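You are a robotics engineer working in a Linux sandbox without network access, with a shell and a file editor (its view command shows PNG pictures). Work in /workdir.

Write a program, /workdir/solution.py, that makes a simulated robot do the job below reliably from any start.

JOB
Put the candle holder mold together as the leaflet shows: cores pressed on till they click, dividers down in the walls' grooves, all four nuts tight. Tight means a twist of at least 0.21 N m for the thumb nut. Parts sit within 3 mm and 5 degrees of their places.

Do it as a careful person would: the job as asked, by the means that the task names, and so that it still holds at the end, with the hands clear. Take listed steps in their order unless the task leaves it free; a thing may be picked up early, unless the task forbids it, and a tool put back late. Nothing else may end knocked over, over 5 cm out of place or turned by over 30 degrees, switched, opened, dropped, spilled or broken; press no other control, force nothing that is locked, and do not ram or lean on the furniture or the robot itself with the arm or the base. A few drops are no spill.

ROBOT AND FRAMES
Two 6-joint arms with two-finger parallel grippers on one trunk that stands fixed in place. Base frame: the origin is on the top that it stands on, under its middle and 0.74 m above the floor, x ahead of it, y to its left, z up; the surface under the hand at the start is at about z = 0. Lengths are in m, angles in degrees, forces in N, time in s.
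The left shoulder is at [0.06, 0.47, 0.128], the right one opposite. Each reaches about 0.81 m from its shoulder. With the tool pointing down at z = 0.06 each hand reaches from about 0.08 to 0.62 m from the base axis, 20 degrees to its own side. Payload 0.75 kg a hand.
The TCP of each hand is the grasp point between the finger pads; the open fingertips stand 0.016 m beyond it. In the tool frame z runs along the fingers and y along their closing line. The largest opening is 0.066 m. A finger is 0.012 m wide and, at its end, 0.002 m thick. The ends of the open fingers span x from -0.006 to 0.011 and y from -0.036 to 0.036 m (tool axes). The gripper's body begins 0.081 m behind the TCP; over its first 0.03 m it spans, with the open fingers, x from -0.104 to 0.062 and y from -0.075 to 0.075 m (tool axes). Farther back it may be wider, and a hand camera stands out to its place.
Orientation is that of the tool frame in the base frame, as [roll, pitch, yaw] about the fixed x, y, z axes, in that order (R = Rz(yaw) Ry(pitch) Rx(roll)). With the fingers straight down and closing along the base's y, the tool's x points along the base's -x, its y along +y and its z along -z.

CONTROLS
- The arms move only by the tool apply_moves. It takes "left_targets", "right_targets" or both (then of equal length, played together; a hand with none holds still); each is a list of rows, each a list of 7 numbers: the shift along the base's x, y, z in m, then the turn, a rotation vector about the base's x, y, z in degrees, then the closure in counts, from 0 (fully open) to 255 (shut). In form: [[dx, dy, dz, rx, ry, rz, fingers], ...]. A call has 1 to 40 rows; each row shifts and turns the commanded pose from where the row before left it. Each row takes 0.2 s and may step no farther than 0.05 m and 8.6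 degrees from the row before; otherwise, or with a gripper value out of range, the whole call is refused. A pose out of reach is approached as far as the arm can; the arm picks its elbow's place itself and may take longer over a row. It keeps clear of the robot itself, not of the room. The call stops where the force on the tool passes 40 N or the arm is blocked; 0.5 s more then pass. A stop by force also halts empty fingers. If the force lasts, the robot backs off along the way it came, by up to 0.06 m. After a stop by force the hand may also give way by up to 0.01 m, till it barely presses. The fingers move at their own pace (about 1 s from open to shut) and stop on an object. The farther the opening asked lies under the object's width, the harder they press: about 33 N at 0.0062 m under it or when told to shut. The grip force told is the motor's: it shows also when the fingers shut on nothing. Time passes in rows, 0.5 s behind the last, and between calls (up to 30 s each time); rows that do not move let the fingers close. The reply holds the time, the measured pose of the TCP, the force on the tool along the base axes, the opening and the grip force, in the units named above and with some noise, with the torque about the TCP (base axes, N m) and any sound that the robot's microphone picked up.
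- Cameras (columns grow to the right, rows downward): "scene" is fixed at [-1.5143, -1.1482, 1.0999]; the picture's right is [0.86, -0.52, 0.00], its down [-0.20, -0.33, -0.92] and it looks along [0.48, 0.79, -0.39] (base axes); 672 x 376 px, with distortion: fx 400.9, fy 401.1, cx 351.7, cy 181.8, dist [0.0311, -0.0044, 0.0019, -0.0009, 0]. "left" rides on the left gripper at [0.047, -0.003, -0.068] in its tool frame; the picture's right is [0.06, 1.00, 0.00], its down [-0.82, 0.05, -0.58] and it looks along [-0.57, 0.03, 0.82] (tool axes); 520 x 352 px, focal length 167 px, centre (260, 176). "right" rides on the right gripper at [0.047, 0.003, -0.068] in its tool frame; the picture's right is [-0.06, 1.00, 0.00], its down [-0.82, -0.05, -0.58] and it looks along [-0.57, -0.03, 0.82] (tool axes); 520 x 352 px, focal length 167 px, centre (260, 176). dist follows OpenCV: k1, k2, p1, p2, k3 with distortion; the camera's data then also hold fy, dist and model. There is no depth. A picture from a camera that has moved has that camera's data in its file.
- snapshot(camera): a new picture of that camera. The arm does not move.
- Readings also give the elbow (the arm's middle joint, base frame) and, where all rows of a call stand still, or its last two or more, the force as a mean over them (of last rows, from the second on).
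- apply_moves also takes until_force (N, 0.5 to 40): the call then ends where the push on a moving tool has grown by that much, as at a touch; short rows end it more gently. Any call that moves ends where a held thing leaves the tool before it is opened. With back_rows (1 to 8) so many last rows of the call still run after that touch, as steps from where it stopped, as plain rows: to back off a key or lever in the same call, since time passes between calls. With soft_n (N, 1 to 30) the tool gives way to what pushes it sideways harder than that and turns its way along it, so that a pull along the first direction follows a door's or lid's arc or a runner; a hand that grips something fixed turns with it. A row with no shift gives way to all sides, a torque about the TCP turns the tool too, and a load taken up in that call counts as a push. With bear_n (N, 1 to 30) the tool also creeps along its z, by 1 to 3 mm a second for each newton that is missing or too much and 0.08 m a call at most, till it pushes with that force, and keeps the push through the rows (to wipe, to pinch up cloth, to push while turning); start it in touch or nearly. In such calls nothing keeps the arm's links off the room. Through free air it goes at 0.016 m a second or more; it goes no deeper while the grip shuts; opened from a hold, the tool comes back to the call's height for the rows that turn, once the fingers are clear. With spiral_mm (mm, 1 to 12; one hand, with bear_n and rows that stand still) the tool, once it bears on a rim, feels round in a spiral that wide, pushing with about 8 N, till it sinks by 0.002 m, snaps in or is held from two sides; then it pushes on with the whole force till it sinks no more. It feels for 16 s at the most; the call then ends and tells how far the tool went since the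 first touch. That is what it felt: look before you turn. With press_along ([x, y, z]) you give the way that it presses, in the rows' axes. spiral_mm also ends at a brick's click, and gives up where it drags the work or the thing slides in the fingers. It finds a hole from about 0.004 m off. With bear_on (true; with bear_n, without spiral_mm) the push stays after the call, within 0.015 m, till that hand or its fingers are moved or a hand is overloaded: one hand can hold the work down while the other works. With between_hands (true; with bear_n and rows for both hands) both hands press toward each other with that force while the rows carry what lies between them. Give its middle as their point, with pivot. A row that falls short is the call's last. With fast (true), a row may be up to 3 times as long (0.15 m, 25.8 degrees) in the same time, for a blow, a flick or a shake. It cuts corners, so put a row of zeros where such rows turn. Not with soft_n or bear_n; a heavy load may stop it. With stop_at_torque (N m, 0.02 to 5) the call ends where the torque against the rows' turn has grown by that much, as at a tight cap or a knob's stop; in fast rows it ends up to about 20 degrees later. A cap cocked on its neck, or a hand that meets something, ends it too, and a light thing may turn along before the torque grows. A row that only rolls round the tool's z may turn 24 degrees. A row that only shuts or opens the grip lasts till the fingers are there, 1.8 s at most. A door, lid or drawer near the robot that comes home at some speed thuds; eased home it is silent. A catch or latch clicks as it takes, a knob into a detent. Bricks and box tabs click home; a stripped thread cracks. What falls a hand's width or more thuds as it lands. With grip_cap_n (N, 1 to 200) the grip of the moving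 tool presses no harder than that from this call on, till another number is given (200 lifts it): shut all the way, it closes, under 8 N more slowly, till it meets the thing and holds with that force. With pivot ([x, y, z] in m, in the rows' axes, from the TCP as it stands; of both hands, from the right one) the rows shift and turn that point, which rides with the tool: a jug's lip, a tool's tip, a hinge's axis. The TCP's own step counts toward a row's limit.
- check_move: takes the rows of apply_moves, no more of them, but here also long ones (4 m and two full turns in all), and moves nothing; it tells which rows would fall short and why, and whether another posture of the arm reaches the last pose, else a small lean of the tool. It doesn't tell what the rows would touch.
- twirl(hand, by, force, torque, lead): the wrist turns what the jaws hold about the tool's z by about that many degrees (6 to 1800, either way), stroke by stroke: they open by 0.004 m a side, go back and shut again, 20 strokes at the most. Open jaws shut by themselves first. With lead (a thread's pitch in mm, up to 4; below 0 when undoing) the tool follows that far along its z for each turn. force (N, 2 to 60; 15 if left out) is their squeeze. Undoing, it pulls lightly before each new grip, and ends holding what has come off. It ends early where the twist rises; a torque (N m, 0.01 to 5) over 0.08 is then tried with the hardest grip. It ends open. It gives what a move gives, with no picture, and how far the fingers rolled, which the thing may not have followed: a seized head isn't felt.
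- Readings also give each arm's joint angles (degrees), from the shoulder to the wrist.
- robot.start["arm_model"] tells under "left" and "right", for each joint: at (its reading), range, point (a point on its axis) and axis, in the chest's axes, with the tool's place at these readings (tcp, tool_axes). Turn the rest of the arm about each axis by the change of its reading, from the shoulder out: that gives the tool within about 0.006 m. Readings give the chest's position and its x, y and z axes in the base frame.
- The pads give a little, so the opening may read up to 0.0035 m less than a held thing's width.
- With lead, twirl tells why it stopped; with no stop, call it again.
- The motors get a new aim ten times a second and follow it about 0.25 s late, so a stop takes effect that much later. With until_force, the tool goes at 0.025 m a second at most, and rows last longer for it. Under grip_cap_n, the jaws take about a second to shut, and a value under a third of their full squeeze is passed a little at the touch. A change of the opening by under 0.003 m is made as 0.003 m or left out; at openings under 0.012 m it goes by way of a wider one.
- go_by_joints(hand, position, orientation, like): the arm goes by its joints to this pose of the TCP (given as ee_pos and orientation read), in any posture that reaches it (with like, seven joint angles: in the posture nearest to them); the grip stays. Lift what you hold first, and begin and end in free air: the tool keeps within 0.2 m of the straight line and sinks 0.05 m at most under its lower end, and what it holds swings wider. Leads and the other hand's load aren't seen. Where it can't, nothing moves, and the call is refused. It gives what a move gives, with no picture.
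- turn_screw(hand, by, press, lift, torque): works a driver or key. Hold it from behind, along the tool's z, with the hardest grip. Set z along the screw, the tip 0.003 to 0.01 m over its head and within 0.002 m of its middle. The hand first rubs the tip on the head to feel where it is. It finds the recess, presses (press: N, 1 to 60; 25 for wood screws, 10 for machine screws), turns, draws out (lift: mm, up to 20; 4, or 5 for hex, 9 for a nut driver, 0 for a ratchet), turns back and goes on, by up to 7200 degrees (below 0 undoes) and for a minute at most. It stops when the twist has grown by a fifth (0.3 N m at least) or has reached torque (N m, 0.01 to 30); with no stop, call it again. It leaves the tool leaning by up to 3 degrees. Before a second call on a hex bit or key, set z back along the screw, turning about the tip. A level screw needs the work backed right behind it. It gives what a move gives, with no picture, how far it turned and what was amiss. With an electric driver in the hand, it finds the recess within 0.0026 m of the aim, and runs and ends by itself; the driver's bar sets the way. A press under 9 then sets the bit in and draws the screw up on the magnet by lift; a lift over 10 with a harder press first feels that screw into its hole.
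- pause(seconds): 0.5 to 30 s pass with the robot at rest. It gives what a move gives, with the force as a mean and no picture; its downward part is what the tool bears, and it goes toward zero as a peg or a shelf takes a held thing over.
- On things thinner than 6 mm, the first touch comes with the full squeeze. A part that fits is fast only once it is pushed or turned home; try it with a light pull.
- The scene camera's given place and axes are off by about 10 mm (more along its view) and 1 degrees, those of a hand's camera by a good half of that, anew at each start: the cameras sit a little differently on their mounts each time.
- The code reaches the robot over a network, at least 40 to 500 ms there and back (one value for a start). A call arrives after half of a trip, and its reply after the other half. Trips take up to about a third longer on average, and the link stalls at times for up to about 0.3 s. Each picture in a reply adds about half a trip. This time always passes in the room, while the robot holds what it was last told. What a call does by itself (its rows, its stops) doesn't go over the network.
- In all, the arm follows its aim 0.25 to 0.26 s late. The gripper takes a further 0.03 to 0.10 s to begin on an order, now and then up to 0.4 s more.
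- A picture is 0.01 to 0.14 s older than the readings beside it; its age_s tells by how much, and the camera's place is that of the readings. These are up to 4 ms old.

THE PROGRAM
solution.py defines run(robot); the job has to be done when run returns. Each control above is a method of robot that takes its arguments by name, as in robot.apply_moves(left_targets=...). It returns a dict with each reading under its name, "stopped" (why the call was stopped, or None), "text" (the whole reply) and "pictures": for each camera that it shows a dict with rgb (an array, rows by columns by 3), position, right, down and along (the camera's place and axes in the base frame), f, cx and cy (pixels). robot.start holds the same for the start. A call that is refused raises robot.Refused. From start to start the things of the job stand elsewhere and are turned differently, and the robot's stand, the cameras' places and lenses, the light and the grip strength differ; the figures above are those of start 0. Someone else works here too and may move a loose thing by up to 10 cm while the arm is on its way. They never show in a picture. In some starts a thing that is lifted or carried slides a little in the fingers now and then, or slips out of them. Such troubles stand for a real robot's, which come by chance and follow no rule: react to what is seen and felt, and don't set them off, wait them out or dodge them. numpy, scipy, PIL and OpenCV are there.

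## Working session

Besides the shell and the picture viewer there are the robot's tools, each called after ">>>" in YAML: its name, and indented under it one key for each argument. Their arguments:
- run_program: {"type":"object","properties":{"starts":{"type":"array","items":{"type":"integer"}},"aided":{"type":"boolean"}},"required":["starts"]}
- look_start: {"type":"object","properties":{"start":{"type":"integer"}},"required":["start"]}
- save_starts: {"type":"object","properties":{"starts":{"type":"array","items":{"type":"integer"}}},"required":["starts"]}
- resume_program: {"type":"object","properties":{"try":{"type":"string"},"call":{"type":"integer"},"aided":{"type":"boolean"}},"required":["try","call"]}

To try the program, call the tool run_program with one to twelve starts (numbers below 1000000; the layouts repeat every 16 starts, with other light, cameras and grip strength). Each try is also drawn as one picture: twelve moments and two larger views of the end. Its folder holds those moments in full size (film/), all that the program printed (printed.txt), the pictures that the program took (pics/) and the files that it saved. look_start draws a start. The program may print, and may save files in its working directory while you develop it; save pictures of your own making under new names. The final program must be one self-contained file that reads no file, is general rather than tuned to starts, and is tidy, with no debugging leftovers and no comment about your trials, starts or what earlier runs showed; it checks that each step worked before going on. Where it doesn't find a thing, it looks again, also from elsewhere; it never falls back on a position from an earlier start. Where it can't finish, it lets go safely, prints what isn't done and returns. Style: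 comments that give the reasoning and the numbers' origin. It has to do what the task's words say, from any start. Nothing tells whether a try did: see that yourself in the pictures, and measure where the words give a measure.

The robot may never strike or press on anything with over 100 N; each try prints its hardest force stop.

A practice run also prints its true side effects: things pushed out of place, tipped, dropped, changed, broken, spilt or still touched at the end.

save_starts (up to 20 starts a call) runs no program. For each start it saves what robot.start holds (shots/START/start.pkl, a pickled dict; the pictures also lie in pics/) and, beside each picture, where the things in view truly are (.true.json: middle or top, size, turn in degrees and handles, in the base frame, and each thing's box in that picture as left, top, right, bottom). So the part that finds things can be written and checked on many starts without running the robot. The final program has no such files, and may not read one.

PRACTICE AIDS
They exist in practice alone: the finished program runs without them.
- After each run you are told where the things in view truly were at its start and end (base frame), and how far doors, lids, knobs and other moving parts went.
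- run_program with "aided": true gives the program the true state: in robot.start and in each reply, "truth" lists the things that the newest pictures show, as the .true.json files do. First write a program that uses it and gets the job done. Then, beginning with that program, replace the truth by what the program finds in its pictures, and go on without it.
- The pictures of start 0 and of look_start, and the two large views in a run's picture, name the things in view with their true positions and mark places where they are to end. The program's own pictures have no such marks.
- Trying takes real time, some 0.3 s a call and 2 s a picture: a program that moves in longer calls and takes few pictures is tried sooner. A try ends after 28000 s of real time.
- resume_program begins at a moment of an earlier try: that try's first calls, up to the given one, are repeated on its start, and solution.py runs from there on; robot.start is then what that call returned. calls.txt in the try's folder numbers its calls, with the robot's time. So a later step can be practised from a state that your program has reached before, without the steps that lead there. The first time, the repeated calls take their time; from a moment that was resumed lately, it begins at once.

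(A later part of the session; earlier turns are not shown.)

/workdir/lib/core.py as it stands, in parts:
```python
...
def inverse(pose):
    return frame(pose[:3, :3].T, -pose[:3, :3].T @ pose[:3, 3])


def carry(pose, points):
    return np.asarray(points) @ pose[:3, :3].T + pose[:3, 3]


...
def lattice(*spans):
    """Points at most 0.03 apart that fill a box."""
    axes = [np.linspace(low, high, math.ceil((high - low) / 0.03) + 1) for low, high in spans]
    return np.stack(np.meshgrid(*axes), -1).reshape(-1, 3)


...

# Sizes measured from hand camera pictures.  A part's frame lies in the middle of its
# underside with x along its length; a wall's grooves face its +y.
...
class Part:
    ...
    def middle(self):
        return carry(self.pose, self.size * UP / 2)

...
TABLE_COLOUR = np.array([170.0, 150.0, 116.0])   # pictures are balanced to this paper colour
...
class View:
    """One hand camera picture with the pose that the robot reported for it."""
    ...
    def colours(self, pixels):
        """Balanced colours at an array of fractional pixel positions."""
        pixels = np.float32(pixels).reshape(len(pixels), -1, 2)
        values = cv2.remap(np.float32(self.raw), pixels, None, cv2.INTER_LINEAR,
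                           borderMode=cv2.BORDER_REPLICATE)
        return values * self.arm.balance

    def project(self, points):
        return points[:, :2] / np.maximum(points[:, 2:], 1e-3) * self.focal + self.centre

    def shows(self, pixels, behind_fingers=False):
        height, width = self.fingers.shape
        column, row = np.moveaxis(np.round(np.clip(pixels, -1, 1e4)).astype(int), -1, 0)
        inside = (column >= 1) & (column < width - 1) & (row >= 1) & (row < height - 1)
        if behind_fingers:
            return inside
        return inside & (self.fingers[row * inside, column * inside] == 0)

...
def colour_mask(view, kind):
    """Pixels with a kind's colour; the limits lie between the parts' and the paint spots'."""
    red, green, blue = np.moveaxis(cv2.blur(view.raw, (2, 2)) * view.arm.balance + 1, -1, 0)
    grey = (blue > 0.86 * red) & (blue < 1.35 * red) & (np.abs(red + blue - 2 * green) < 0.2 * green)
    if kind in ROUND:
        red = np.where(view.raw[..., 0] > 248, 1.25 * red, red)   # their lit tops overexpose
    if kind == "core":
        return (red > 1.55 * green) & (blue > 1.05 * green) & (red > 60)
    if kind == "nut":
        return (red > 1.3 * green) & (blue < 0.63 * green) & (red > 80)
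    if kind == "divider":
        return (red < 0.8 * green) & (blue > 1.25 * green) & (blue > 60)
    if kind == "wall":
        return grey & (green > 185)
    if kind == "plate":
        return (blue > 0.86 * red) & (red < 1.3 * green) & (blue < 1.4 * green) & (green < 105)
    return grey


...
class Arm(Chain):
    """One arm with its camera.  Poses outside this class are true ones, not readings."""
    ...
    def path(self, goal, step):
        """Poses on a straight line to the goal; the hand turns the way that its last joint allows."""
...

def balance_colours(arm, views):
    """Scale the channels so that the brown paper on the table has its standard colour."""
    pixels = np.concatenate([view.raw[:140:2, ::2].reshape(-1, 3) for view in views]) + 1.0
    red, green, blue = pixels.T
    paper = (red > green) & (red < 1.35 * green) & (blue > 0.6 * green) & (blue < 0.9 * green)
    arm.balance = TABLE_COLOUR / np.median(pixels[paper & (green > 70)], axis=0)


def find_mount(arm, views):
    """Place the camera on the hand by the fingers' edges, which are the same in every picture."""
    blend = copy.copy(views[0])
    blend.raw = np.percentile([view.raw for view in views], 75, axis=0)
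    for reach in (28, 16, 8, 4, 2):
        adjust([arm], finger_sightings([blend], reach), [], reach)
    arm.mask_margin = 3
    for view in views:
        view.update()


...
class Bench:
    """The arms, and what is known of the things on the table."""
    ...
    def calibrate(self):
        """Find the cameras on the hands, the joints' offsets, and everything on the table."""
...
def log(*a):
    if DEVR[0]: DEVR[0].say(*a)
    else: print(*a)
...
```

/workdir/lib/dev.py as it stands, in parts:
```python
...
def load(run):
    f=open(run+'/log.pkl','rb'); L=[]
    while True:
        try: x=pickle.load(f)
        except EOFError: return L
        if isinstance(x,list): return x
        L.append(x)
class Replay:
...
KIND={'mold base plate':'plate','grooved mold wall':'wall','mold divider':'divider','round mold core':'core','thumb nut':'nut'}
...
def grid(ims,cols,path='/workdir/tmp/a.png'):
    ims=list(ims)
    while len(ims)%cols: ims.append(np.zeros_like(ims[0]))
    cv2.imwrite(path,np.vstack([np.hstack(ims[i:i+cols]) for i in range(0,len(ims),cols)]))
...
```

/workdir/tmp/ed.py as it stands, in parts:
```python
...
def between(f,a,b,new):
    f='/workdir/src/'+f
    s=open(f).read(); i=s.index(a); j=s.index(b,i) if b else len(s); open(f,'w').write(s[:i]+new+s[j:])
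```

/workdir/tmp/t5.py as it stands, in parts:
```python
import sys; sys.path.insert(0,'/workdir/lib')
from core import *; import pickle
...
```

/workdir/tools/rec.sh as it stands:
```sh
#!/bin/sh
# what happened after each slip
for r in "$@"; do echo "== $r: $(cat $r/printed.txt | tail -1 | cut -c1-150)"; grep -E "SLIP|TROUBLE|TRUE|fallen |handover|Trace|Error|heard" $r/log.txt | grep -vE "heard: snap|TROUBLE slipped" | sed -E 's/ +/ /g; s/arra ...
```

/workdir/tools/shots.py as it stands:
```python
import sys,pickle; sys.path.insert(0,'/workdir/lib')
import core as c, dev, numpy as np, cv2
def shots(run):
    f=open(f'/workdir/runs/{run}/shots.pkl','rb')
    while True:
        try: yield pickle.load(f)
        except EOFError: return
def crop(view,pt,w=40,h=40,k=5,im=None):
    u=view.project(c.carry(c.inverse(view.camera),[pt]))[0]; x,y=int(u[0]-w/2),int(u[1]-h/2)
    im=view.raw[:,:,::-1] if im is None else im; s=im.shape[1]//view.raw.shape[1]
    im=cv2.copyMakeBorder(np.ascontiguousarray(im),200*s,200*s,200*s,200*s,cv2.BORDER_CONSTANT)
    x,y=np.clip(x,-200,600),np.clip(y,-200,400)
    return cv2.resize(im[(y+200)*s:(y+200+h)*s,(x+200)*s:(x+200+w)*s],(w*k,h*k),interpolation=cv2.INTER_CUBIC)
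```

```bash
cd /workdir; sh tools/rec.sh runs/021_start* | cut -c1-700
```

```text
== runs/021_start60: Not done: 1 core(s) not fitted, 2 wall(s) not fitted, 4 divider(s) not fitted, 4 nut(s) not fitted.  Last trouble: no core is in sight that a hand cou

58 SLIP core 12 of 23 [360. -96. 94.] | 
143 SLIP core 21 of 25 [277. 95. 94.] | 184 fallen core None | 184 TRUE core [0.256, 0.082, 0.037] tilt 90 yaw -62.0 | 184 TROUBLE no core is in sight that a hand could bring to its place | 211 TRUE core [0.256, 0.082, 0.037] tilt 90 yaw -62.0 | 211 TROUBLE no core is in sight that a hand could bring to its place | 247 fallen core None | 247 TRUE core [0.256, 0.082, 0.037] tilt 90 yaw -62.0 | 247 TROUBLE no core is in sight that a hand could bring to its place | 284 fallen core None | 284 TRUE core [0.256, 0.082, 0.037] tilt 90 yaw -62.0 | 284 TROUBLE no core is in sight that a hand could bring to its place | 321 fallen core None | 321 TRUE core [0.256, 0.082, 0.037] tilt 90 yaw -62.0 | 321 
== runs/021_start61: Not done: 1 core(s) not fitted, 2 wall(s) not fitted, 4 divider(s) not fitted, 4 nut(s) not fitted.  Last trouble: no core is in sight that a hand cou
70 TROUBLE no core is in sight that a hand could bring to its place | 107 fallen core None | 118 fallen core None | 129 fallen nut None | 140 fallen nut None | 151 fallen nut None | 162 fallen nut None | 162 TRUE core [0.487, -0.129, 0.009] tilt 0 yaw -101.0 | 162 TRUE core [0.47, 0.022, 0.009] tilt 0 yaw -107.0 | 162 TRUE nut [0.495, -0.232, 0.007] tilt 0 yaw 122.0 | 162 TRUE nut [0.427, -0.267, 0.007] tilt 0 yaw -125.0 | 162 TRUE nut [0.251, -0.395, 0.007] tilt 0 yaw -71.0 | 162 TRUE nut [0.506, -0.297, 0.007] tilt 0 yaw 148.0 | 162 TROUBLE no core is in sight that a hand could bring to its place | 199 fallen core None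 | 210 fallen core None | 221 fallen nut None | 232 fallen nut None | 24
== runs/021_start62: Not done: 1 nut(s) not fitted.  Last trouble: the nut has not stayed in its place.
74 TROUBLE the core is not where it was | 
137 SLIP core 8 of 86 [450. -38. 96.] | 138  ['heard: thud'] | 
199 SLIP wall 17 of 38 [389. 225. 95.] | 240 fallen wall (True, ([403.77, 288.61, 10.66]), 0, -5) | 240 TRUE wall [0.405, 0.29, 0.011] tilt 90 yaw -5.0 | 247 plan wall left handover 0.009 | 
301 SLIP wall 9 of 32 [394. -66. 90.] | 302  ['heard: thud'] | 
477 SLIP nut 8 of 37 [ 362. -359. 98.] | 478  ['heard: thud'] | 
534 SLIP nut 22 of 27 [117. 58. 101.] | 565 TRUE nut [0.062, -0.023, 0.007] tilt 180 yaw -64.0 | 
590 SLIP nut 26 of 37 [404. -49. 100.] | 591  ['heard: thud'] | 622 TRUE nut [0.062, -0.023, 0.007] tilt 180 yaw -64.0 | 663 TROUBLE the nut has not stayed in its place | 700 fallen nut (False, ([143.84, 145.54, 64.15]), 0, 0) | 700 TRUE nut [0.146, 0.146, 0.064] tilt 180 yaw 115.0 | 718 TROUBLE the nut has not stayed in its place | 755 fallen nut (False, ([143.84, 145.42, 63.66]), 1, 0) | 755 TRUE nut [0.146, 0.146, 0.064] tilt 180 yaw 114.0 | 772 TROUBLE the nut has not stayed in its place | 809 fallen nut (False, ([143.82, 145.3 , 64.47]), 1, 0) | 809 TRUE nut [0.146, 0.145, 0.064] tilt 180 yaw 131.0 | 826 TROUBLE the nut has not stayed in its place | 863 fallen nut (False, ([143.32, 145.
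== runs/021_start63: Not done: 1 core(s) not fitted, 2 wall(s) not fitted, 4 divider(s) not fitted, 4 nut(s) not fitted.  Last trouble: no core is in sight that a hand cou

99 SLIP core 25 of 75 [ 274. -118. 95.] | 131 TRUE core [0.272, -0.14, 0.02] tilt 90 yaw -14.0 | 131 TROUBLE no core is in sight that a hand could bring to its place | 157 TRUE core [0.272, -0.14, 0.02] tilt 90 yaw -14.0 | 157 TROUBLE no core is in sight that a hand could bring to its place | 183 TRUE core [0.272, -0.14, 0.02] tilt 90 yaw -14.0 | 183 TROUBLE no core is in sight that a hand could bring to its place | 219 fallen core None | 219 TRUE core [0.272, -0.14, 0.02] tilt 90 yaw -14.0 | 219 TROUBLE no core is in sight that a hand could bring to its place | 246 TRUE core [0.272, -0.14, 0.02] tilt 90 yaw -14.0 | 246 TROUBLE no core is in sight that a hand could bring to its place | 272 T
== runs/021_start64: Not done: 1 core(s) not fitted, 2 wall(s) not fitted, 4 divider(s) not fitted, 4 nut(s) not fitted.  Last trouble: the core does not go into its place

57 SLIP core 25 of 39 [ 296. -138. 94.] | 88 TRUE core [0.336, -0.199, 0.009] tilt 180 yaw -119.0 | 
122 SLIP core 36 of 39 [227. -82. 97.] | 163 fallen core (False, ([227.88, -81.26, 27.89]), 0, 0) | 163 TRUE core [0.228, -0.079, 0.027] tilt 0 yaw -179.0 | 163 TRUE core [0.336, -0.199, 0.009] tilt 180 yaw -119.0 | 242 TROUBLE the core does not go into its place | 277 TRUE core [0.228, -0.079, 0.026] tilt 0 yaw 168.0 | 277 TRUE core [0.12, -0.136, 0.009] tilt 180 yaw -99.0 | 335 TROUBLE the core does not go into its place | 370 TRUE core [0.228, -0.079, 0.026] tilt 0 yaw 168.0 | 370 TRUE core [0.366, -0.034, 0.009] tilt 180 yaw -119.0 | 430 TROUBLE the core does not go into its place | 465 TRUE core [0.228, -0.079, 0.026] tilt 0 yaw 168.0 | 465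 TRUE core [0.119, -0.138, 0.009] tilt 180 yaw 
== runs/021_start65: Not done: 1 divider(s) not fitted, 4 nut(s) not fitted.  Last trouble: no divider is in sight that a hand could bring to its place.

121 SLIP wall 29 of 37 [259. -18. 96.] | 162 fallen wall (True, ([201.94, -2.58, 25.93]), 7, 39) | 162 TRUE wall [0.206, -0.004, 0.026] tilt 94 yaw -141.0 | 168 plan wall right handover 0.009 | 176 TROUBLE the wall is not where it was | 222 fallen wall (True, ([400.99, -0.34, 10.14]), 0, -89) | 222 TRUE wall [0.406, -0.003, 0.011] tilt 90 yaw -90.0 | 228 plan wall right handover 0.009 | 
280 SLIP wall 12 of 20 [362. -33. 91.] | 311 TRUE wall [0.359, -0.038, 0.02] tilt 180 yaw -87.0 | 
341 SLIP divider 20 of 27 [ 276. -194. 96.] | 382 fallen divider (True, ([ 283.95, -247.19, 3.58]), 7, 173) | 382 TRUE wall [0.329, -0.067, 0.037] tilt 180 yaw -87.0 | 382 TRUE divider [0.287, -0.249, 0.003] tilt 90 yaw -7.0 | 382 TRUE divider [0.331, -0.305, 0.026] tilt 10 yaw -90.0 | 411 TROUBLE the divider is not where it was | 438 TRUE wall [0.33, -0.066, 0.037] tilt 180 yaw -87.0 | 438 TRUE divider [0.287, -0.249, 0.003] tilt 90 yaw -7.0 | 467 TROUBLE the divider is not where it was | 504 fallen divider (True, ([ 284.01, -247.27, 3.78]), 6, 173) | 504 TRUE wall [0.33, -0.067, 0.037] tilt 180 yaw -87.0 | 504 TRUE divider [0.287, -0.249, 0.003] tilt 90 yaw -7.0 | 507 TROUBLE the divider i
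== runs/021_start66: Not done: 2 core(s) not fitted, 2 wall(s) not fitted, 4 divider(s) not fitted, 4 nut(s) not fitted.  Last trouble: the core does not go into its place

57 SLIP core 21 of 25 [183. -26. 96.] | 98 fallen core (False, ([215.34, 21.67, 27.51]), 1, 0) | 98 TRUE core [0.21, 0.024, 0.026] tilt 180 yaw 158.0 | 157 TROUBLE the core does not go into its place | 192 TRUE core [0.291, -0.068, 0.009] tilt 180 yaw 179.0 | 
221 SLIP core 7 of 21 [296. -70. 90.] | 222  ['heard: thud'] | 252 TRUE core [0.291, -0.068, 0.009] tilt 180 yaw 178.0 | 310 TROUBLE the core does not go into its place | 345 TRUE core [0.293, -0.1, 0.009] tilt 180 yaw -162.0 | 404 TROUBLE the core does not go into its place | 439 TRUE core [0.29, -0.1, 0.009] tilt 180 yaw 24.0 | 497 TROUBLE the core does not go into its place | 532 TRUE core [0.29, -0.065, 0.009] tilt 180 yaw 4.0 | 590 TROUBLE the core does not go into its place | 625 TRUE core [0.289, -0.096, 0.009] tilt 180 yaw 65.0 | 684 TROUBLE the core does not go into its place | 777 TROUBLE the core does not go into its place | 
== runs/021_start67: Not done: 1 divider(s) not fitted, 4 nut(s) not fitted.  Last trouble: no divider is in sight that a hand could bring to its place.

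77 SLIP core 8 of 28 [ 445. -268. 97.] | 78  ['heard: thud'] | 
165 SLIP wall 15 of 36 [230. 213. 95.] | 207 fallen wall (True, ([235.12, 220.78, 10.99]), 0, -161) | 207 TRUE wall [0.234, 0.219, 0.011] tilt 90 yaw -162.0 | 214 plan wall left handover 0.009 | 
288 SLIP divider 15 of 26 [ 277. -195. 98.] | 329 fallen divider (True, ([ 271.12, -208.48, 12.13]), 35, -172) | 329 TRUE divider [0.267, -0.209, 0.013] tilt 57 yaw -173.0 | 329 TRUE divider [0.309, -0.255, 0.026] tilt 10 yaw -90.0 | 394 TROUBLE no divider is in sight that a hand could bring to its place | 431 fallen divider (True, ([ 270.69, -208.27, 11.83]), 35, -172) | 431 TRUE divider [0.267, -0.209, 0.013] tilt 57 yaw -173.0 | 431 TROUBLE no divider is in sight that a hand could bring to its place | 468 fallen divider (True, ([ 271.08, -208.4 , 12.14]), 34, -172) | 468 TRUE divider [0.267, -0.209, 0.013] tilt 57 yaw -173.0 | 468 TROUBLE no divider is in sight that a hand could bring to 
```

```bash
cd /workdir
grep -E "loose|UNSEEN" runs/021_start61/log.txt | head -12 | cut -c1-260; cat > tmp/a.py <<'EOF'
import sys; sys.path.insert(0,'/workdir/tools')
from shots import *
import glob
f=sorted(glob.glob('/workdir/runs/021_start61/stock*.pkl'))[0]
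b,V,T=pickle.load(open(f,'rb'))
print(f,len(V),[(v.arm.side,v.arm.balance) for v in (V[0],V[6])])
ims=[]
for v in (V[1],V[2],V[6],V[7]):
    ims.append(v.raw[:,:,::-1].copy())
for v in (V[6],V[7]):
    im=np.zeros_like(v.raw); im[c.colour_mask(v,'core')]=(255,0,255); im[c.colour_mask(v,'nut')]=(0,160,255); im[c.colour_mask(v,'divider')]=(255,80,0); ims.append(im)
dev.grid(ims,2)
for t in T:
    k=dev.KIND.get(t['name'])
    if k in('core','nut'):
        for v in V[5:10]:
            L=c.carry(c.inverse(v.camera),[np.array(t['centre'])+[0.008,0,0.007]]); u=v.project(L)
            if v.shows(u)[0] and L[0,2]>.02: print(k,t['centre'],v.raw[int(u[0,1]),int(u[0,0])],v.colours(u[None])[0,0].round())
EOF
python3 tmp/a.py | head -30
```

```text
[50] loose [('wall', [294.0, 278.0, 0.0]), ('core', [420.0, 364.0, 0.0]), ('divider', [272.0, -255.0, 6.0]), ('divider', [308.0, -255.0, 6.0]), ('divider', [379.0, -255.0, 6.0]), ('divider', [344.0, -254.0, 6.0])]
[50] loose [('wall', [293.0, 277.0, 0.0]), ('core', [419.0, 363.0, 0.0]), ('divider', [271.0, -255.0, 6.0]), ('divider', [307.0, -255.0, 6.0]), ('divider', [378.0, -254.0, 6.0]), ('divider', [342.0, -255.0, 6.0])]
[50] UNSEEN wall [0.283, 0.155, 0.02] tilt 0 yaw 0.0
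[50] UNSEEN core [0.487, -0.129, 0.009] tilt 0 yaw -101.0
[50] UNSEEN core [0.47, 0.022, 0.009] tilt 0 yaw -107.0
[50] UNSEEN nut [0.495, -0.232, 0.007] tilt 0 yaw 122.0
[50] UNSEEN nut [0.427, -0.267, 0.007] tilt 0 yaw -125.0
[50] UNSEEN nut [0.251, -0.395, 0.007] tilt 0 yaw -71.0
[50] UNSEEN nut [0.506, -0.297, 0.007] tilt 0 yaw 148.0
[97] loose [('wall', [283.0, 156.0, 0.0]), ('wall', [292.0, 277.0, 0.0]), ('divider', [342.0, -254.0, 6.0]), ('divider', [270.0, -254.0, 6.0]), ('divider', [378.0, -254.0, 6.0]), ('divider', [306.0, -254.0, 6.0])]
[162] UNSEEN core [0.487, -0.129, 0.009] tilt 0 yaw -101.0
[162] UNSEEN core [0.47, 0.022, 0.009] tilt 0 yaw -107.0
/workdir/runs/021_start61/stock0071.pkl 40 [('left', array([0.96, 0.99, 1.03])), ('right', array([0.96, 0.89, 1.07]))]
core [0.487, -0.129, 0.009] [175 122 220] [168. 108. 236.]
core [0.487, -0.129, 0.009] [156 111 201] [151. 100. 218.]
core [0.487, -0.129, 0.009] [183 130 232] [175. 116. 250.]
core [0.487, -0.129, 0.009] [174 120 223] [167. 106. 238.]
core [0.487, -0.129, 0.009] [178 123 227] [171. 110. 243.]
core [0.47, 0.022, 0.009] [160 117 203] [155. 105. 221.]
core [0.47, 0.022, 0.009] [185 130 237] [178. 118. 256.]
core [0.47, 0.022, 0.009] [179 126 226] [168. 109. 240.]
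core [0.47, 0.022, 0.009] [174 124 222] [168. 110. 239.]
nut [0.495, -0.232, 0.007] [189 174  92] [176. 151.  96.]
nut [0.495, -0.232, 0.007] [159 149  78] [163. 142. 101.]
nut [0.495, -0.232, 0.007] [178 162  88] [171. 142.  89.]
nut [0.495, -0.232, 0.007] [189 175  98] [166. 143.  93.]
nut [0.427, -0.267, 0.007] [195 181 110] [181. 157. 110.]
nut [0.427, -0.267, 0.007] [174 166 108] [164. 147. 118.]
nut [0.427, -0.267, 0.007] [172 153  75] [169. 139.  84.]
nut [0.427, -0.267, 0.007] [173 155  83] [163. 136.  88.]
nut [0.251, -0.395, 0.007] [186 176 107] [178. 155. 110.]
nut [0.251, -0.395, 0.007] [170 158  89] [166. 143. 104.]
nut [0.506, -0.297, 0.007] [191 177  96] [169. 144.  95.]
nut [0.506, -0.297, 0.007] [180 173 108] [171. 153. 114.]
nut [0.506, -0.297, 0.007] [168 148  78] [159. 132.  85.]
nut [0.506, -0.297, 0.007] [194 180 107] [182. 157. 109.]
core [0.278, 0.008, 0.026] [156 124 212] [152. 112. 229.]
core [0.278, 0.008, 0.026] [187 150 247] [179. 132. 264.]
core [0.278, 0.008, 0.026] [177 139 235] [168. 123. 251.]
core [0.278, 0.008, 0.026] [181 130 232] [173. 117. 248.]
```

View /workdir/tmp/a.png

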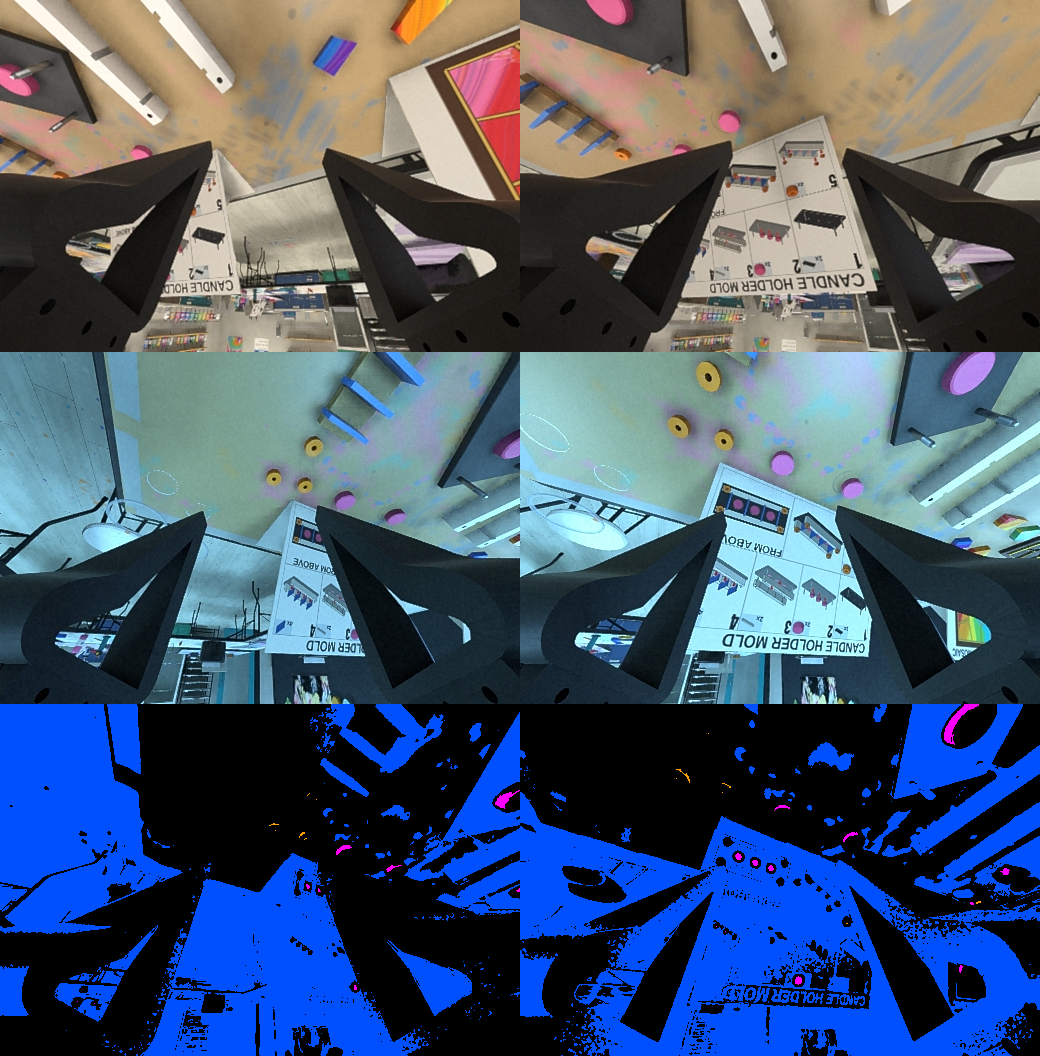

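>>> save_starts:
  starts: [1001,1002,1003,1004,1005,1006,1007,1008,1009,1010,1011,1012,1013,1014,1015,1016,1017,1018,1019,1020]

```text
shots/1001: start.pkl, pics/000_scene.true.json, pics/000_right.true.json, pics/000_left.true.json
shots/1002: start.pkl, pics/000_scene.true.json, pics/000_right.true.json, pics/000_left.true.json
shots/1003: start.pkl, pics/000_scene.true.json, pics/000_right.true.json, pics/000_left.true.json
shots/1004: start.pkl, pics/000_scene.true.json, pics/000_right.true.json, pics/000_left.true.json
shots/1005: start.pkl, pics/000_scene.true.json, pics/000_right.true.json, pics/000_left.true.json
shots/1006: start.pkl, pics/000_scene.true.json, pics/000_right.true.json, pics/000_left.true.json
shots/1007: start.pkl, pics/000_scene.true.json, pics/000_right.true.json, pics/000_left.true.json
shots/1008: start.pkl, pics/000_scene.true.json, pics/000_right.true.json, pics/000_left.true.json
shots/1009: start.pkl, pics/000_scene.true.json, pics/000_right.true.json, pics/000_left.true.json
shots/1010: start.pkl, pics/000_scene.true.json, pics/000_right.true.json, pics/000_left.true.json
shots/1011: start.pkl, pics/000_scene.true.json, pics/000_right.true.json, pics/000_left.true.json
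shots/1012: start.pkl, pics/000_scene.true.json, pics/000_right.true.json, pics/000_left.true.json
shots/1013: start.pkl, pics/000_scene.true.json, pics/000_right.true.json, pics/000_left.true.json
shots/1014: start.pkl, pics/000_scene.true.json, pics/000_right.true.json, pics/000_left.true.json
shots/1015: start.pkl, pics/000_scene.true.json, pics/000_right.true.json, pics/000_left.true.json
shots/1016: start.pkl, pics/000_scene.true.json, pics/000_right.true.json, pics/000_left.true.json
shots/1017: start.pkl, pics/000_scene.true.json, pics/000_right.true.json, pics/000_left.true.json
shots/1018: start.pkl, pics/000_scene.true.json, pics/000_right.true.json, pics/000_left.true.json
shots/1019: start.pkl, pics/000_scene.true.json, pics/000_right.true.json, pics/000_left.true.json
shots/1020: start.pkl, pics/000_scene.true.json, pics/000_right.true.json, pics/000_left.true.json
```

>>> save_starts:
  starts: [1021,1022,1023,1024,1025,1026,1027,1028,1029,1030,1031,1032,1033,1034,1035,1036,1037,1038,1039,1040]

```text
shots/1021: start.pkl, pics/000_scene.true.json, pics/000_right.true.json, pics/000_left.true.json
shots/1022: start.pkl, pics/000_scene.true.json, pics/000_right.true.json, pics/000_left.true.json
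shots/1023: start.pkl, pics/000_scene.true.json, pics/000_right.true.json, pics/000_left.true.json
shots/1024: start.pkl, pics/000_scene.true.json, pics/000_right.true.json, pics/000_left.true.json
shots/1025: start.pkl, pics/000_scene.true.json, pics/000_right.true.json, pics/000_left.true.json
shots/1026: start.pkl, pics/000_scene.true.json, pics/000_right.true.json, pics/000_left.true.json
shots/1027: start.pkl, pics/000_scene.true.json, pics/000_right.true.json, pics/000_left.true.json
shots/1028: start.pkl, pics/000_scene.true.json, pics/000_right.true.json, pics/000_left.true.json
shots/1029: start.pkl, pics/000_scene.true.json, pics/000_right.true.json, pics/000_left.true.json
shots/1030: start.pkl, pics/000_scene.true.json, pics/000_right.true.json, pics/000_left.true.json
shots/1031: start.pkl, pics/000_scene.true.json, pics/000_right.true.json, pics/000_left.true.json
shots/1032: start.pkl, pics/000_scene.true.json, pics/000_right.true.json, pics/000_left.true.json
shots/1033: start.pkl, pics/000_scene.true.json, pics/000_right.true.json, pics/000_left.true.json
shots/1034: start.pkl, pics/000_scene.true.json, pics/000_right.true.json, pics/000_left.true.json
shots/1035: start.pkl, pics/000_scene.true.json, pics/000_right.true.json, pics/000_left.true.json
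shots/1036: start.pkl, pics/000_scene.true.json, pics/000_right.true.json, pics/000_left.true.json
shots/1037: start.pkl, pics/000_scene.true.json, pics/000_right.true.json, pics/000_left.true.json
shots/1038: start.pkl, pics/000_scene.true.json, pics/000_right.true.json, pics/000_left.true.json
shots/1039: start.pkl, pics/000_scene.true.json, pics/000_right.true.json, pics/000_left.true.json
shots/1040: start.pkl, pics/000_scene.true.json, pics/000_right.true.json, pics/000_left.true.json
```

>>> save_starts:
  starts: [1041,1042,1043,1044,1045,1046,1047,1048,1049,1050,1051,1052,1053,1054,1055,1056,1057,1058,1059,1060]

```text
shots/1041: start.pkl, pics/000_scene.true.json, pics/000_right.true.json, pics/000_left.true.json
shots/1042: start.pkl, pics/000_scene.true.json, pics/000_right.true.json, pics/000_left.true.json
shots/1043: start.pkl, pics/000_scene.true.json, pics/000_right.true.json, pics/000_left.true.json
shots/1044: start.pkl, pics/000_scene.true.json, pics/000_right.true.json, pics/000_left.true.json
shots/1045: start.pkl, pics/000_scene.true.json, pics/000_right.true.json, pics/000_left.true.json
shots/1046: start.pkl, pics/000_scene.true.json, pics/000_right.true.json, pics/000_left.true.json
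shots/1047: start.pkl, pics/000_scene.true.json, pics/000_right.true.json, pics/000_left.true.json
shots/1048: start.pkl, pics/000_scene.true.json, pics/000_right.true.json, pics/000_left.true.json
shots/1049: start.pkl, pics/000_scene.true.json, pics/000_right.true.json, pics/000_left.true.json
shots/1050: start.pkl, pics/000_scene.true.json, pics/000_right.true.json, pics/000_left.true.json
shots/1051: start.pkl, pics/000_scene.true.json, pics/000_right.true.json, pics/000_left.true.json
shots/1052: start.pkl, pics/000_scene.true.json, pics/000_right.true.json, pics/000_left.true.json
shots/1053: start.pkl, pics/000_scene.true.json, pics/000_right.true.json, pics/000_left.true.json
shots/1054: start.pkl, pics/000_scene.true.json, pics/000_right.true.json, pics/000_left.true.json
shots/1055: start.pkl, pics/000_scene.true.json, pics/000_right.true.json, pics/000_left.true.json
shots/1056: start.pkl, pics/000_scene.true.json, pics/000_right.true.json, pics/000_left.true.json
shots/1057: start.pkl, pics/000_scene.true.json, pics/000_right.true.json, pics/000_left.true.json
shots/1058: start.pkl, pics/000_scene.true.json, pics/000_right.true.json, pics/000_left.true.json
shots/1059: start.pkl, pics/000_scene.true.json, pics/000_right.true.json, pics/000_left.true.json
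shots/1060: start.pkl, pics/000_scene.true.json, pics/000_right.true.json, pics/000_left.true.json
```

>>> save_starts:
  starts: [1061,1062,1063,1064,1065,1066,1067,1068,1069,1070,1071,1072,1073,1074,1075,1076,1077,1078,1079,1080]

```text
shots/1061: start.pkl, pics/000_scene.true.json, pics/000_right.true.json, pics/000_left.true.json
shots/1062: start.pkl, pics/000_scene.true.json, pics/000_right.true.json, pics/000_left.true.json
shots/1063: start.pkl, pics/000_scene.true.json, pics/000_right.true.json, pics/000_left.true.json
shots/1064: start.pkl, pics/000_scene.true.json, pics/000_right.true.json, pics/000_left.true.json
shots/1065: start.pkl, pics/000_scene.true.json, pics/000_right.true.json, pics/000_left.true.json
shots/1066: start.pkl, pics/000_scene.true.json, pics/000_right.true.json, pics/000_left.true.json
shots/1067: start.pkl, pics/000_scene.true.json, pics/000_right.true.json, pics/000_left.true.json
shots/1068: start.pkl, pics/000_scene.true.json, pics/000_right.true.json, pics/000_left.true.json
shots/1069: start.pkl, pics/000_scene.true.json, pics/000_right.true.json, pics/000_left.true.json
shots/1070: start.pkl, pics/000_scene.true.json, pics/000_right.true.json, pics/000_left.true.json
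shots/1071: start.pkl, pics/000_scene.true.json, pics/000_right.true.json, pics/000_left.true.json
shots/1072: start.pkl, pics/000_scene.true.json, pics/000_right.true.json, pics/000_left.true.json
shots/1073: start.pkl, pics/000_scene.true.json, pics/000_right.true.json, pics/000_left.true.json
shots/1074: start.pkl, pics/000_scene.true.json, pics/000_right.true.json, pics/000_left.true.json
shots/1075: start.pkl, pics/000_scene.true.json, pics/000_right.true.json, pics/000_left.true.json
shots/1076: start.pkl, pics/000_scene.true.json, pics/000_right.true.json, pics/000_left.true.json
shots/1077: start.pkl, pics/000_scene.true.json, pics/000_right.true.json, pics/000_left.true.json
shots/1078: start.pkl, pics/000_scene.true.json, pics/000_right.true.json, pics/000_left.true.json
shots/1079: start.pkl, pics/000_scene.true.json, pics/000_right.true.json, pics/000_left.true.json
shots/1080: start.pkl, pics/000_scene.true.json, pics/000_right.true.json, pics/000_left.true.json
```

```bash
cd /workdir && cat > tmp/a.py <<'EOF'
import sys,glob,pickle,os; sys.path.insert(0,'/workdir/lib')
import core as c, dev, numpy as np, cv2
rows=[]
for d in sorted(glob.glob('/workdir/shots/*/start.pkl')):
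    S=pickle.load(open(d,'rb')); n=int(d.split('/')[-2])
    class R: start=S
    for side in('left','right'):
        a=c.Arm(R,side); v=c.View(a,S['pictures'][side],.066)
        P=np.array([(x,y,0) for x in np.arange(.1,.52,.005) for y in np.arange(-.5,.5,.005)])
        L=c.carry(c.inverse(v.camera),P); u=v.project(L); ok=v.shows(u)&(L[:,2]>.02)
        px=v.raw[u[ok,1].astype(int),u[ok,0].astype(int)].astype(float); m=np.median(px,0)
        rows.append((n,side,m,v.raw))
M=np.array([r[2] for r in rows]); print(len(M))
for name,x in(('r/g',M[:,0]/M[:,1]),('b/g',M[:,2]/M[:,1]),('g',M[:,1])): print(name,np.percentile(x,[0,1,3,10,25,50,75,90,97,99,100]).round(2))
pick=[]
for x in (M[:,0]/M[:,1],M[:,2]/M[:,1],M[:,1]):
    o=np.argsort(x); pick+=list(o[:3])+list(o[-3:])
ims=[]
for i in pick:
    im=cv2.resize(rows[i][3][:240,:,::-1],None,fx=.8,fy=.8,interpolation=cv2.INTER_AREA); cv2.putText(im,f'{rows[i][0]}{rows[i][1][0]} {rows[i][2].astype(int)}',(4,186),0,.5,(255,255,255),1); ims.append(im)
dev.grid(ims,3)
EOF
python3 tmp/a.py
```

```text
232
r/g [1.03 1.05 1.07 1.11 1.13 1.15 1.17 1.2  1.23 1.27 1.29]
b/g [0.7  0.73 0.73 0.75 0.77 0.79 0.81 0.83 0.85 0.86 0.86]
g [100.   112.31 121.93 129.   138.75 147.   156.   163.9  173.14 180.38 185.  ]
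```

View /workdir/tmp/a.png

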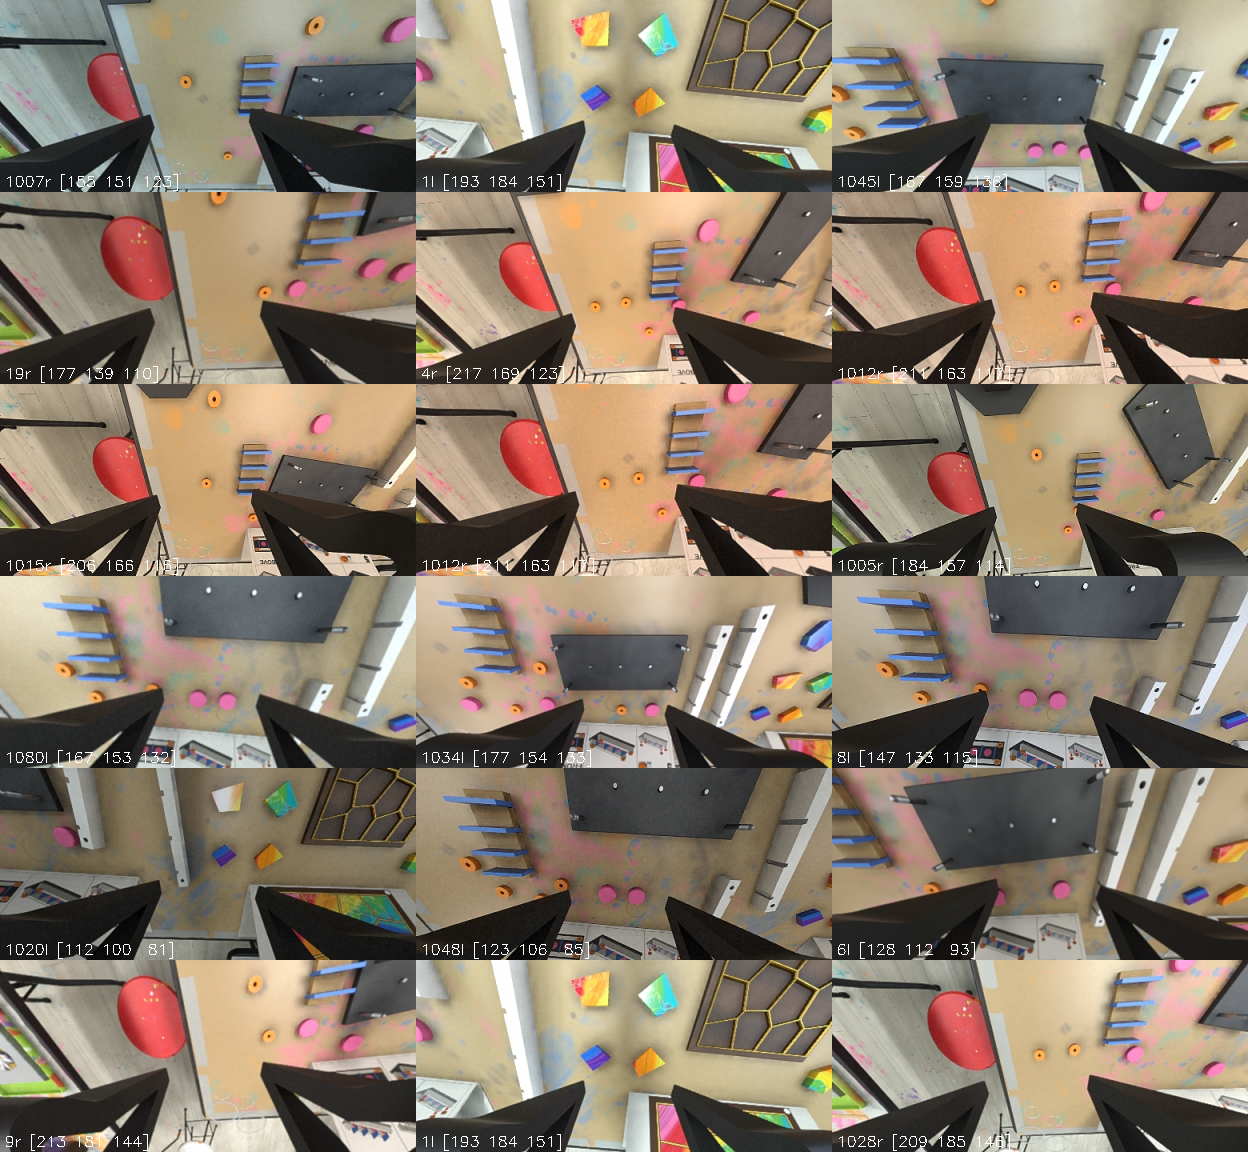

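```bash
cd /workdir && cat > tmp/a.py <<'EOF'
import sys,glob,pickle,os; sys.path.insert(0,'/workdir/lib')
import core as c, dev, numpy as np, cv2
def table(v):
    P=np.array([(x,y,0) for x in np.arange(.1,.52,.01) for y in np.arange(-.5,.5,.01)])
    L=c.carry(c.inverse(v.camera),P); u=v.project(L); ok=v.shows(u)&(L[:,2]>.02)
    return np.median(v.raw[u[ok,1].astype(int),u[ok,0].astype(int)].astype(float),0)
ims=[]
for run in sorted(glob.glob('/workdir/runs/02[01]_*'))+sorted(glob.glob('/workdir/runs/017_*')):
    f=open(run+'/log.pkl','rb'); L=[pickle.load(f) for _ in range(50)]; S=L[0][2]
    class R: start=S
    out=run[-11:]
    for side in('left','right'):
        a=c.Arm(R,side); V=[c.View(a,r['pictures'][side],.066) for n,k,r in L if side in r.get('pictures',{})]
        M=np.array([table(v) for v in V]); rg=M[:,0]/M[:,1]; bg=M[:,2]/M[:,1]
        out+=f' | r/g {rg[0]:.2f} {rg.min():.2f}-{rg.max():.2f} b/g {bg.min():.2f}-{bg.max():.2f} g {M[:,1].min():.0f}-{M[:,1].max():.0f}'
        if run.endswith('61') and side=='right': ims=[V[0].raw[:,:,::-1],V[1].raw[:,:,::-1]]
    print(out)
dev.grid(ims,2)
EOF
python3 tmp/a.py
```

```text
/020_start0 | r/g 1.12 1.10-1.17 b/g 0.76-0.82 g 137-163 | r/g 1.09 1.04-1.11 b/g 0.76-0.83 g 132-161
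020_start34 | r/g 1.15 1.10-1.18 b/g 0.77-0.84 g 123-148 | r/g 1.17 1.11-1.19 b/g 0.76-0.85 g 134-163
020_start35 | r/g 1.13 1.13-1.18 b/g 0.75-0.80 g 126-162 | r/g 1.21 1.15-1.23 b/g 0.72-0.79 g 134-165
020_start38 | r/g 1.14 1.12-1.17 b/g 0.80-0.86 g 124-171 | r/g 1.13 1.08-1.15 b/g 0.79-0.87 g 153-180
020_start42 | r/g 1.12 1.08-1.17 b/g 0.77-0.83 g 132-169 | r/g 1.15 1.10-1.18 b/g 0.75-0.82 g 135-169
020_start43 | r/g 1.08 1.01-1.10 b/g 0.84-0.90 g 131-161 | r/g 1.13 1.09-1.18 b/g 0.77-0.86 g 114-149
020_start44 | r/g 1.09 1.09-1.13 b/g 0.81-0.89 g 122-140 | r/g 1.19 1.13-1.21 b/g 0.74-0.85 g 130-179
020_start49 | r/g 1.12 1.12-1.19 b/g 0.78-0.85 g 112-148 | r/g 1.17 1.16-1.23 b/g 0.74-0.81 g 109-138
020_start53 | r/g 1.12 1.10-1.16 b/g 0.77-0.86 g 148-193 | r/g 1.13 1.10-1.17 b/g 0.77-0.87 g 120-169
020_start55 | r/g 1.10 1.10-1.15 b/g 0.76-0.81 g 141-164 | r/g 1.17 1.11-1.18 b/g 0.74-0.81 g 114-150
020_start56 | r/g 1.15 1.08-1.15 b/g 0.80-0.87 g 125-144 | r/g 1.15 1.10-1.16 b/g 0.76-0.85 g 130-179
020_start57 | r/g 1.12 1.09-1.14 b/g 0.77-0.83 g 119-162 | r/g 1.12 1.11-1.18 b/g 0.76-0.84 g 133-188
021_start60 | r/g 1.13 1.12-1.17 b/g 0.78-0.85 g 117-147 | r/g 1.12 1.11-1.18 b/g 0.76-0.86 g 134-186
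021_start61 | r/g 1.19 1.16-1.22 b/g 0.74-0.80 g 127-150 | r/g 0.77 0.74-0.78 b/g 0.93-1.04 g 141-186
021_start62 | r/g 1.13 1.11-1.16 b/g 0.76-0.83 g 131-159 | r/g 1.12 1.08-1.16 b/g 0.77-0.85 g 149-184
021_start63 | r/g 1.13 1.13-1.18 b/g 0.75-0.82 g 130-158 | r/g 1.17 1.16-1.24 b/g 0.73-0.83 g 108-146
021_start64 | r/g 1.07 1.05-1.12 b/g 0.81-0.84 g 127-154 | r/g 1.18 1.09-1.20 b/g 0.78-0.84 g 145-177
021_start65 | r/g 1.09 1.09-1.15 b/g 0.78-0.84 g 112-145 | r/g 1.20 1.14-1.21 b/g 0.78-0.83 g 108-133
021_start66 | r/g 1.09 1.04-1.12 b/g 0.78-0.85 g 123-143 | r/g 1.20 1.12-1.20 b/g 0.74-0.81 g 124-150
021_start67 | r/g 1.11 1.08-1.13 b/g 0.79-0.85 g 113-151 | r/g 1.17 1.10-1.20 b/g 0.75-0.82 g 129-170
017_start32 | r/g 1.12 1.11-1.17 b/g 0.79-0.84 g 135-153 | r/g 1.15 1.08-1.16 b/g 0.79-0.86 g 148-181
017_start33 | r/g 1.19 1.19-1.25 b/g 0.76-0.82 g 119-149 | r/g 1.20 1.13-1.20 b/g 0.77-0.82 g 146-169
017_start34 | r/g 1.15 1.10-1.19 b/g 0.77-0.84 g 129-154 | r/g 1.17 1.12-1.20 b/g 0.76-0.84 g 144-165
017_start35 | r/g 1.13 1.13-1.19 b/g 0.75-0.79 g 130-157 | r/g 1.21 1.15-1.23 b/g 0.71-0.79 g 133-158
017_start36 | r/g 1.12 1.09-1.15 b/g 0.79-0.85 g 133-151 | r/g 1.12 1.06-1.14 b/g 0.79-0.85 g 139-164
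017_start37 | r/g 1.11 1.08-1.13 b/g 0.79-0.88 g 133-170 | r/g 1.20 1.13-1.20 b/g 0.78-0.86 g 129-191
017_start38 | r/g 1.14 1.12-1.16 b/g 0.79-0.86 g 119-172 | r/g 1.13 1.08-1.15 b/g 0.79-0.87 g 159-185
017_start39 | r/g 1.12 1.10-1.13 b/g 0.78-0.84 g 139-172 | r/g 1.16 1.10-1.18 b/g 0.76-0.83 g 135-175
017_start41 | r/g 1.12 1.08-1.14 b/g 0.77-0.82 g 125-165 | r/g 1.14 1.10-1.18 b/g 0.74-0.83 g 114-154
017_start42 | r/g 1.12 1.08-1.17 b/g 0.77-0.83 g 144-168 | r/g 1.15 1.10-1.18 b/g 0.76-0.82 g 128-171
017_start43 | r/g 1.08 1.01-1.11 b/g 0.85-0.89 g 120-162 | r/g 1.13 1.10-1.17 b/g 0.76-0.85 g 110-154
017_start44 | r/g 1.09 1.08-1.13 b/g 0.82-0.89 g 115-152 | r/g 1.19 1.15-1.22 b/g 0.75-0.86 g 127-185
```

View /workdir/tmp/a.png

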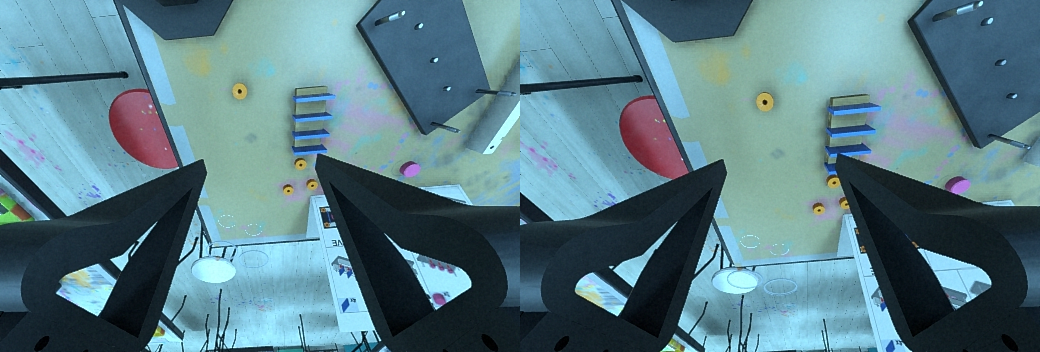

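```bash
cd /workdir && cat tools/t_bench.py; cat > tmp/e.py <<'EOF'
import sys; sys.path.insert(0,'/workdir/tmp'); from ed import *
between('e_survey.py','def balance_colours','def find_mount','''def balance_colours(arm, views):
    """Scale the channels so that the brown paper, which fills most of the table, has its standard colour."""
    table, samples = lattice((0.1, 0.5), (-0.5, 0.5), (0, 0)), []
    for view in views:
        local = carry(inverse(view.camera), table)
        pixels = view.project(local)
        column, row = pixels[view.shows(pixels) & (local[:, 2] > 0.02)].astype(int).T
        samples.append(view.raw[row, column] + 1.0)
    samples = np.concatenate(samples)
    red, green, blue = (samples * TABLE_COLOUR / np.median(samples, axis=0)).T
    paper = (red > green) & (red < 1.35 * green) & (blue > 0.6 * green) & (blue < 0.9 * green)
    arm.balance = TABLE_COLOUR / np.median(samples[paper & (green > 70)], axis=0)


''')
sub('c_vision.py','''    red, green, blue = np.moveaxis(cv2.blur(view.raw, (2, 2)) * view.arm.balance + 1, -1, 0)
''','''    colours = cv2.blur(view.raw, (2, 2)) * view.arm.balance + 1
    clipped = view.raw > 248   # such a channel is taken to be as bright as the brightest
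    red, green, blue = np.moveaxis(np.where(clipped, colours.max(axis=2, keepdims=True), colours), -1, 0)
''')
sub('c_vision.py','np.where(view.raw[..., 0] > 248, 1.25 * red, red)','np.where(clipped[..., 0], 1.25 * red, red)')
EOF
python3 tmp/e.py && sh tools/build.sh; cat > tools/t_cam.py <<'EOF'
"""replay calibrate with spoiled pictures: t_cam.py MODE RUN..."""
import sys,pickle,time; sys.path.insert(0,'/workdir/lib')
import core as c, dev, numpy as np, cv2
c.log=lambda *a:None; c.log_truth=lambda b:None
MODES=dict(plain={},cyan=dict(gain=(.72,1.08,1.32)),warm=dict(gain=(1.3,1,.68)),green=dict(gain=(.8,1.2,.8)),magenta=dict(gain=(1.2,.8,1.2)),
  dark=dict(gain=(.45,.45,.45),noise=3),bright=dict(gain=(1.35,1.35,1.35)),blur=dict(blur=1.3),noise=dict(noise=9),pale=dict(sat=.75),vivid=dict(sat=1.3))
def spoil(im,rng,gain=(1,1,1),blur=0,noise=0,sat=1):
    im=np.float32(im)
    if blur: im=cv2.GaussianBlur(im,(0,0),blur)
    g=im.mean(2,keepdims=True); im=(g+sat*(im-g))*gain+rng.normal(0,1,im.shape)*noise
    return np.uint8(np.clip(im+.5,0,255))
def go(mode,run):
    f=open(f'/workdir/runs/{run}/log.pkl','rb'); L=[pickle.load(f) for _ in range(60)]; rng=np.random.default_rng(0); T={}
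    for n,k,r in L[:51]:
        for p in r.get('pictures',{}).values(): p['rgb']=spoil(p['rgb'],rng,**MODES[mode])
        for t in r.get('truth',[]):
            if t['name'] in dev.KIND: T[t['name'],tuple(np.round(np.array(t['centre'])*100))]=t
    dev.load=lambda run:L; R=dev.Replay(run); b=c.Bench(R)
    try: b.calibrate()
    except c.Trouble as e: return f'TROUBLE {e}',b
    err=[min(np.linalg.norm((p.middle()-t['centre'])[:2]) for t in T.values() if dev.KIND[t['name']]==p.kind) for p in b.parts]
    return f"max err {max(err)*1e3:.0f} miss {[p.kind for p in b.lost]} leaflet {len(b.leaflet)}",b
if __name__=='__main__':
    for mode in sys.argv[1].split(','):
        for run in sys.argv[2:]:
            t=time.time(); s,b=go(mode,run); print(mode,run,s,'off',(np.r_[b.arms[0].offsets[3:],b.arms[1].offsets[3:]]/c.DEG).round(1),flush=True)
EOF
(python3 tools/t_cam.py plain 021_start61 020_start0 020_start43 020_start53 > tmp/o1.txt & python3 tools/t_cam.py cyan,warm 020_start43 020_start53 > tmp/o2.txt; wait); cat tmp/o1.txt tmp/o2.txt
```

```text
import sys,time,os; sys.path.insert(0,'/workdir/lib')
import core; from core import *
import dev,pickle
def bench(run):
    """calibrated bench and its views, from a run's first calls"""
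    R=dev.Replay('/workdir/runs/'+run); core.DEVR[0]=R; got=[]
    old=Bench.find_loose
    def spy(s,views): got.append(views); return old(s,views)
    Bench.find_loose=spy
    b=Bench(R); b.calibrate(); Bench.find_loose=old
    return b,got[0],R
if __name__=='__main__':
    b,V,R=bench(sys.argv[1])
    for a in b.arms: a.robot=None
    pickle.dump((b,V,R.truth),open(f'/workdir/tmp/b_{sys.argv[1]}.pkl','wb'))
plain 021_start61 max err 2 miss [] leaflet 1 off [-0.1 -0.7 -2.1  2.9  0.1  1. ]
plain 020_start0 max err 4 miss [] leaflet 1 off [-0.7 -0.4 -0.1 -2.9 -0.2 -3.3]
plain 020_start43 max err 7 miss [] leaflet 1 off [-3.2  2.3  1.8  0.7 -0.6  0.2]
plain 020_start53 max err 4 miss [] leaflet 1 off [-2.2  1.3 -2.1 -3.1 -1.5 -4.4]
cyan 020_start43 max err 7 miss [] leaflet 1 off [-3.2  2.3  1.8  0.7 -0.6  0.2]
cyan 020_start53 max err 4 miss ['divider'] leaflet 1 off [-2.2  1.3 -2.1 -3.1 -1.6 -4.4]
warm 020_start43 max err 8 miss [] leaflet 1 off [-3.2  2.3  1.8  0.7 -0.6  0.2]
warm 020_start53 max err 4 miss [] leaflet 1 off [-2.2  1.3 -2.1 -3.1 -1.6 -4.4]
```

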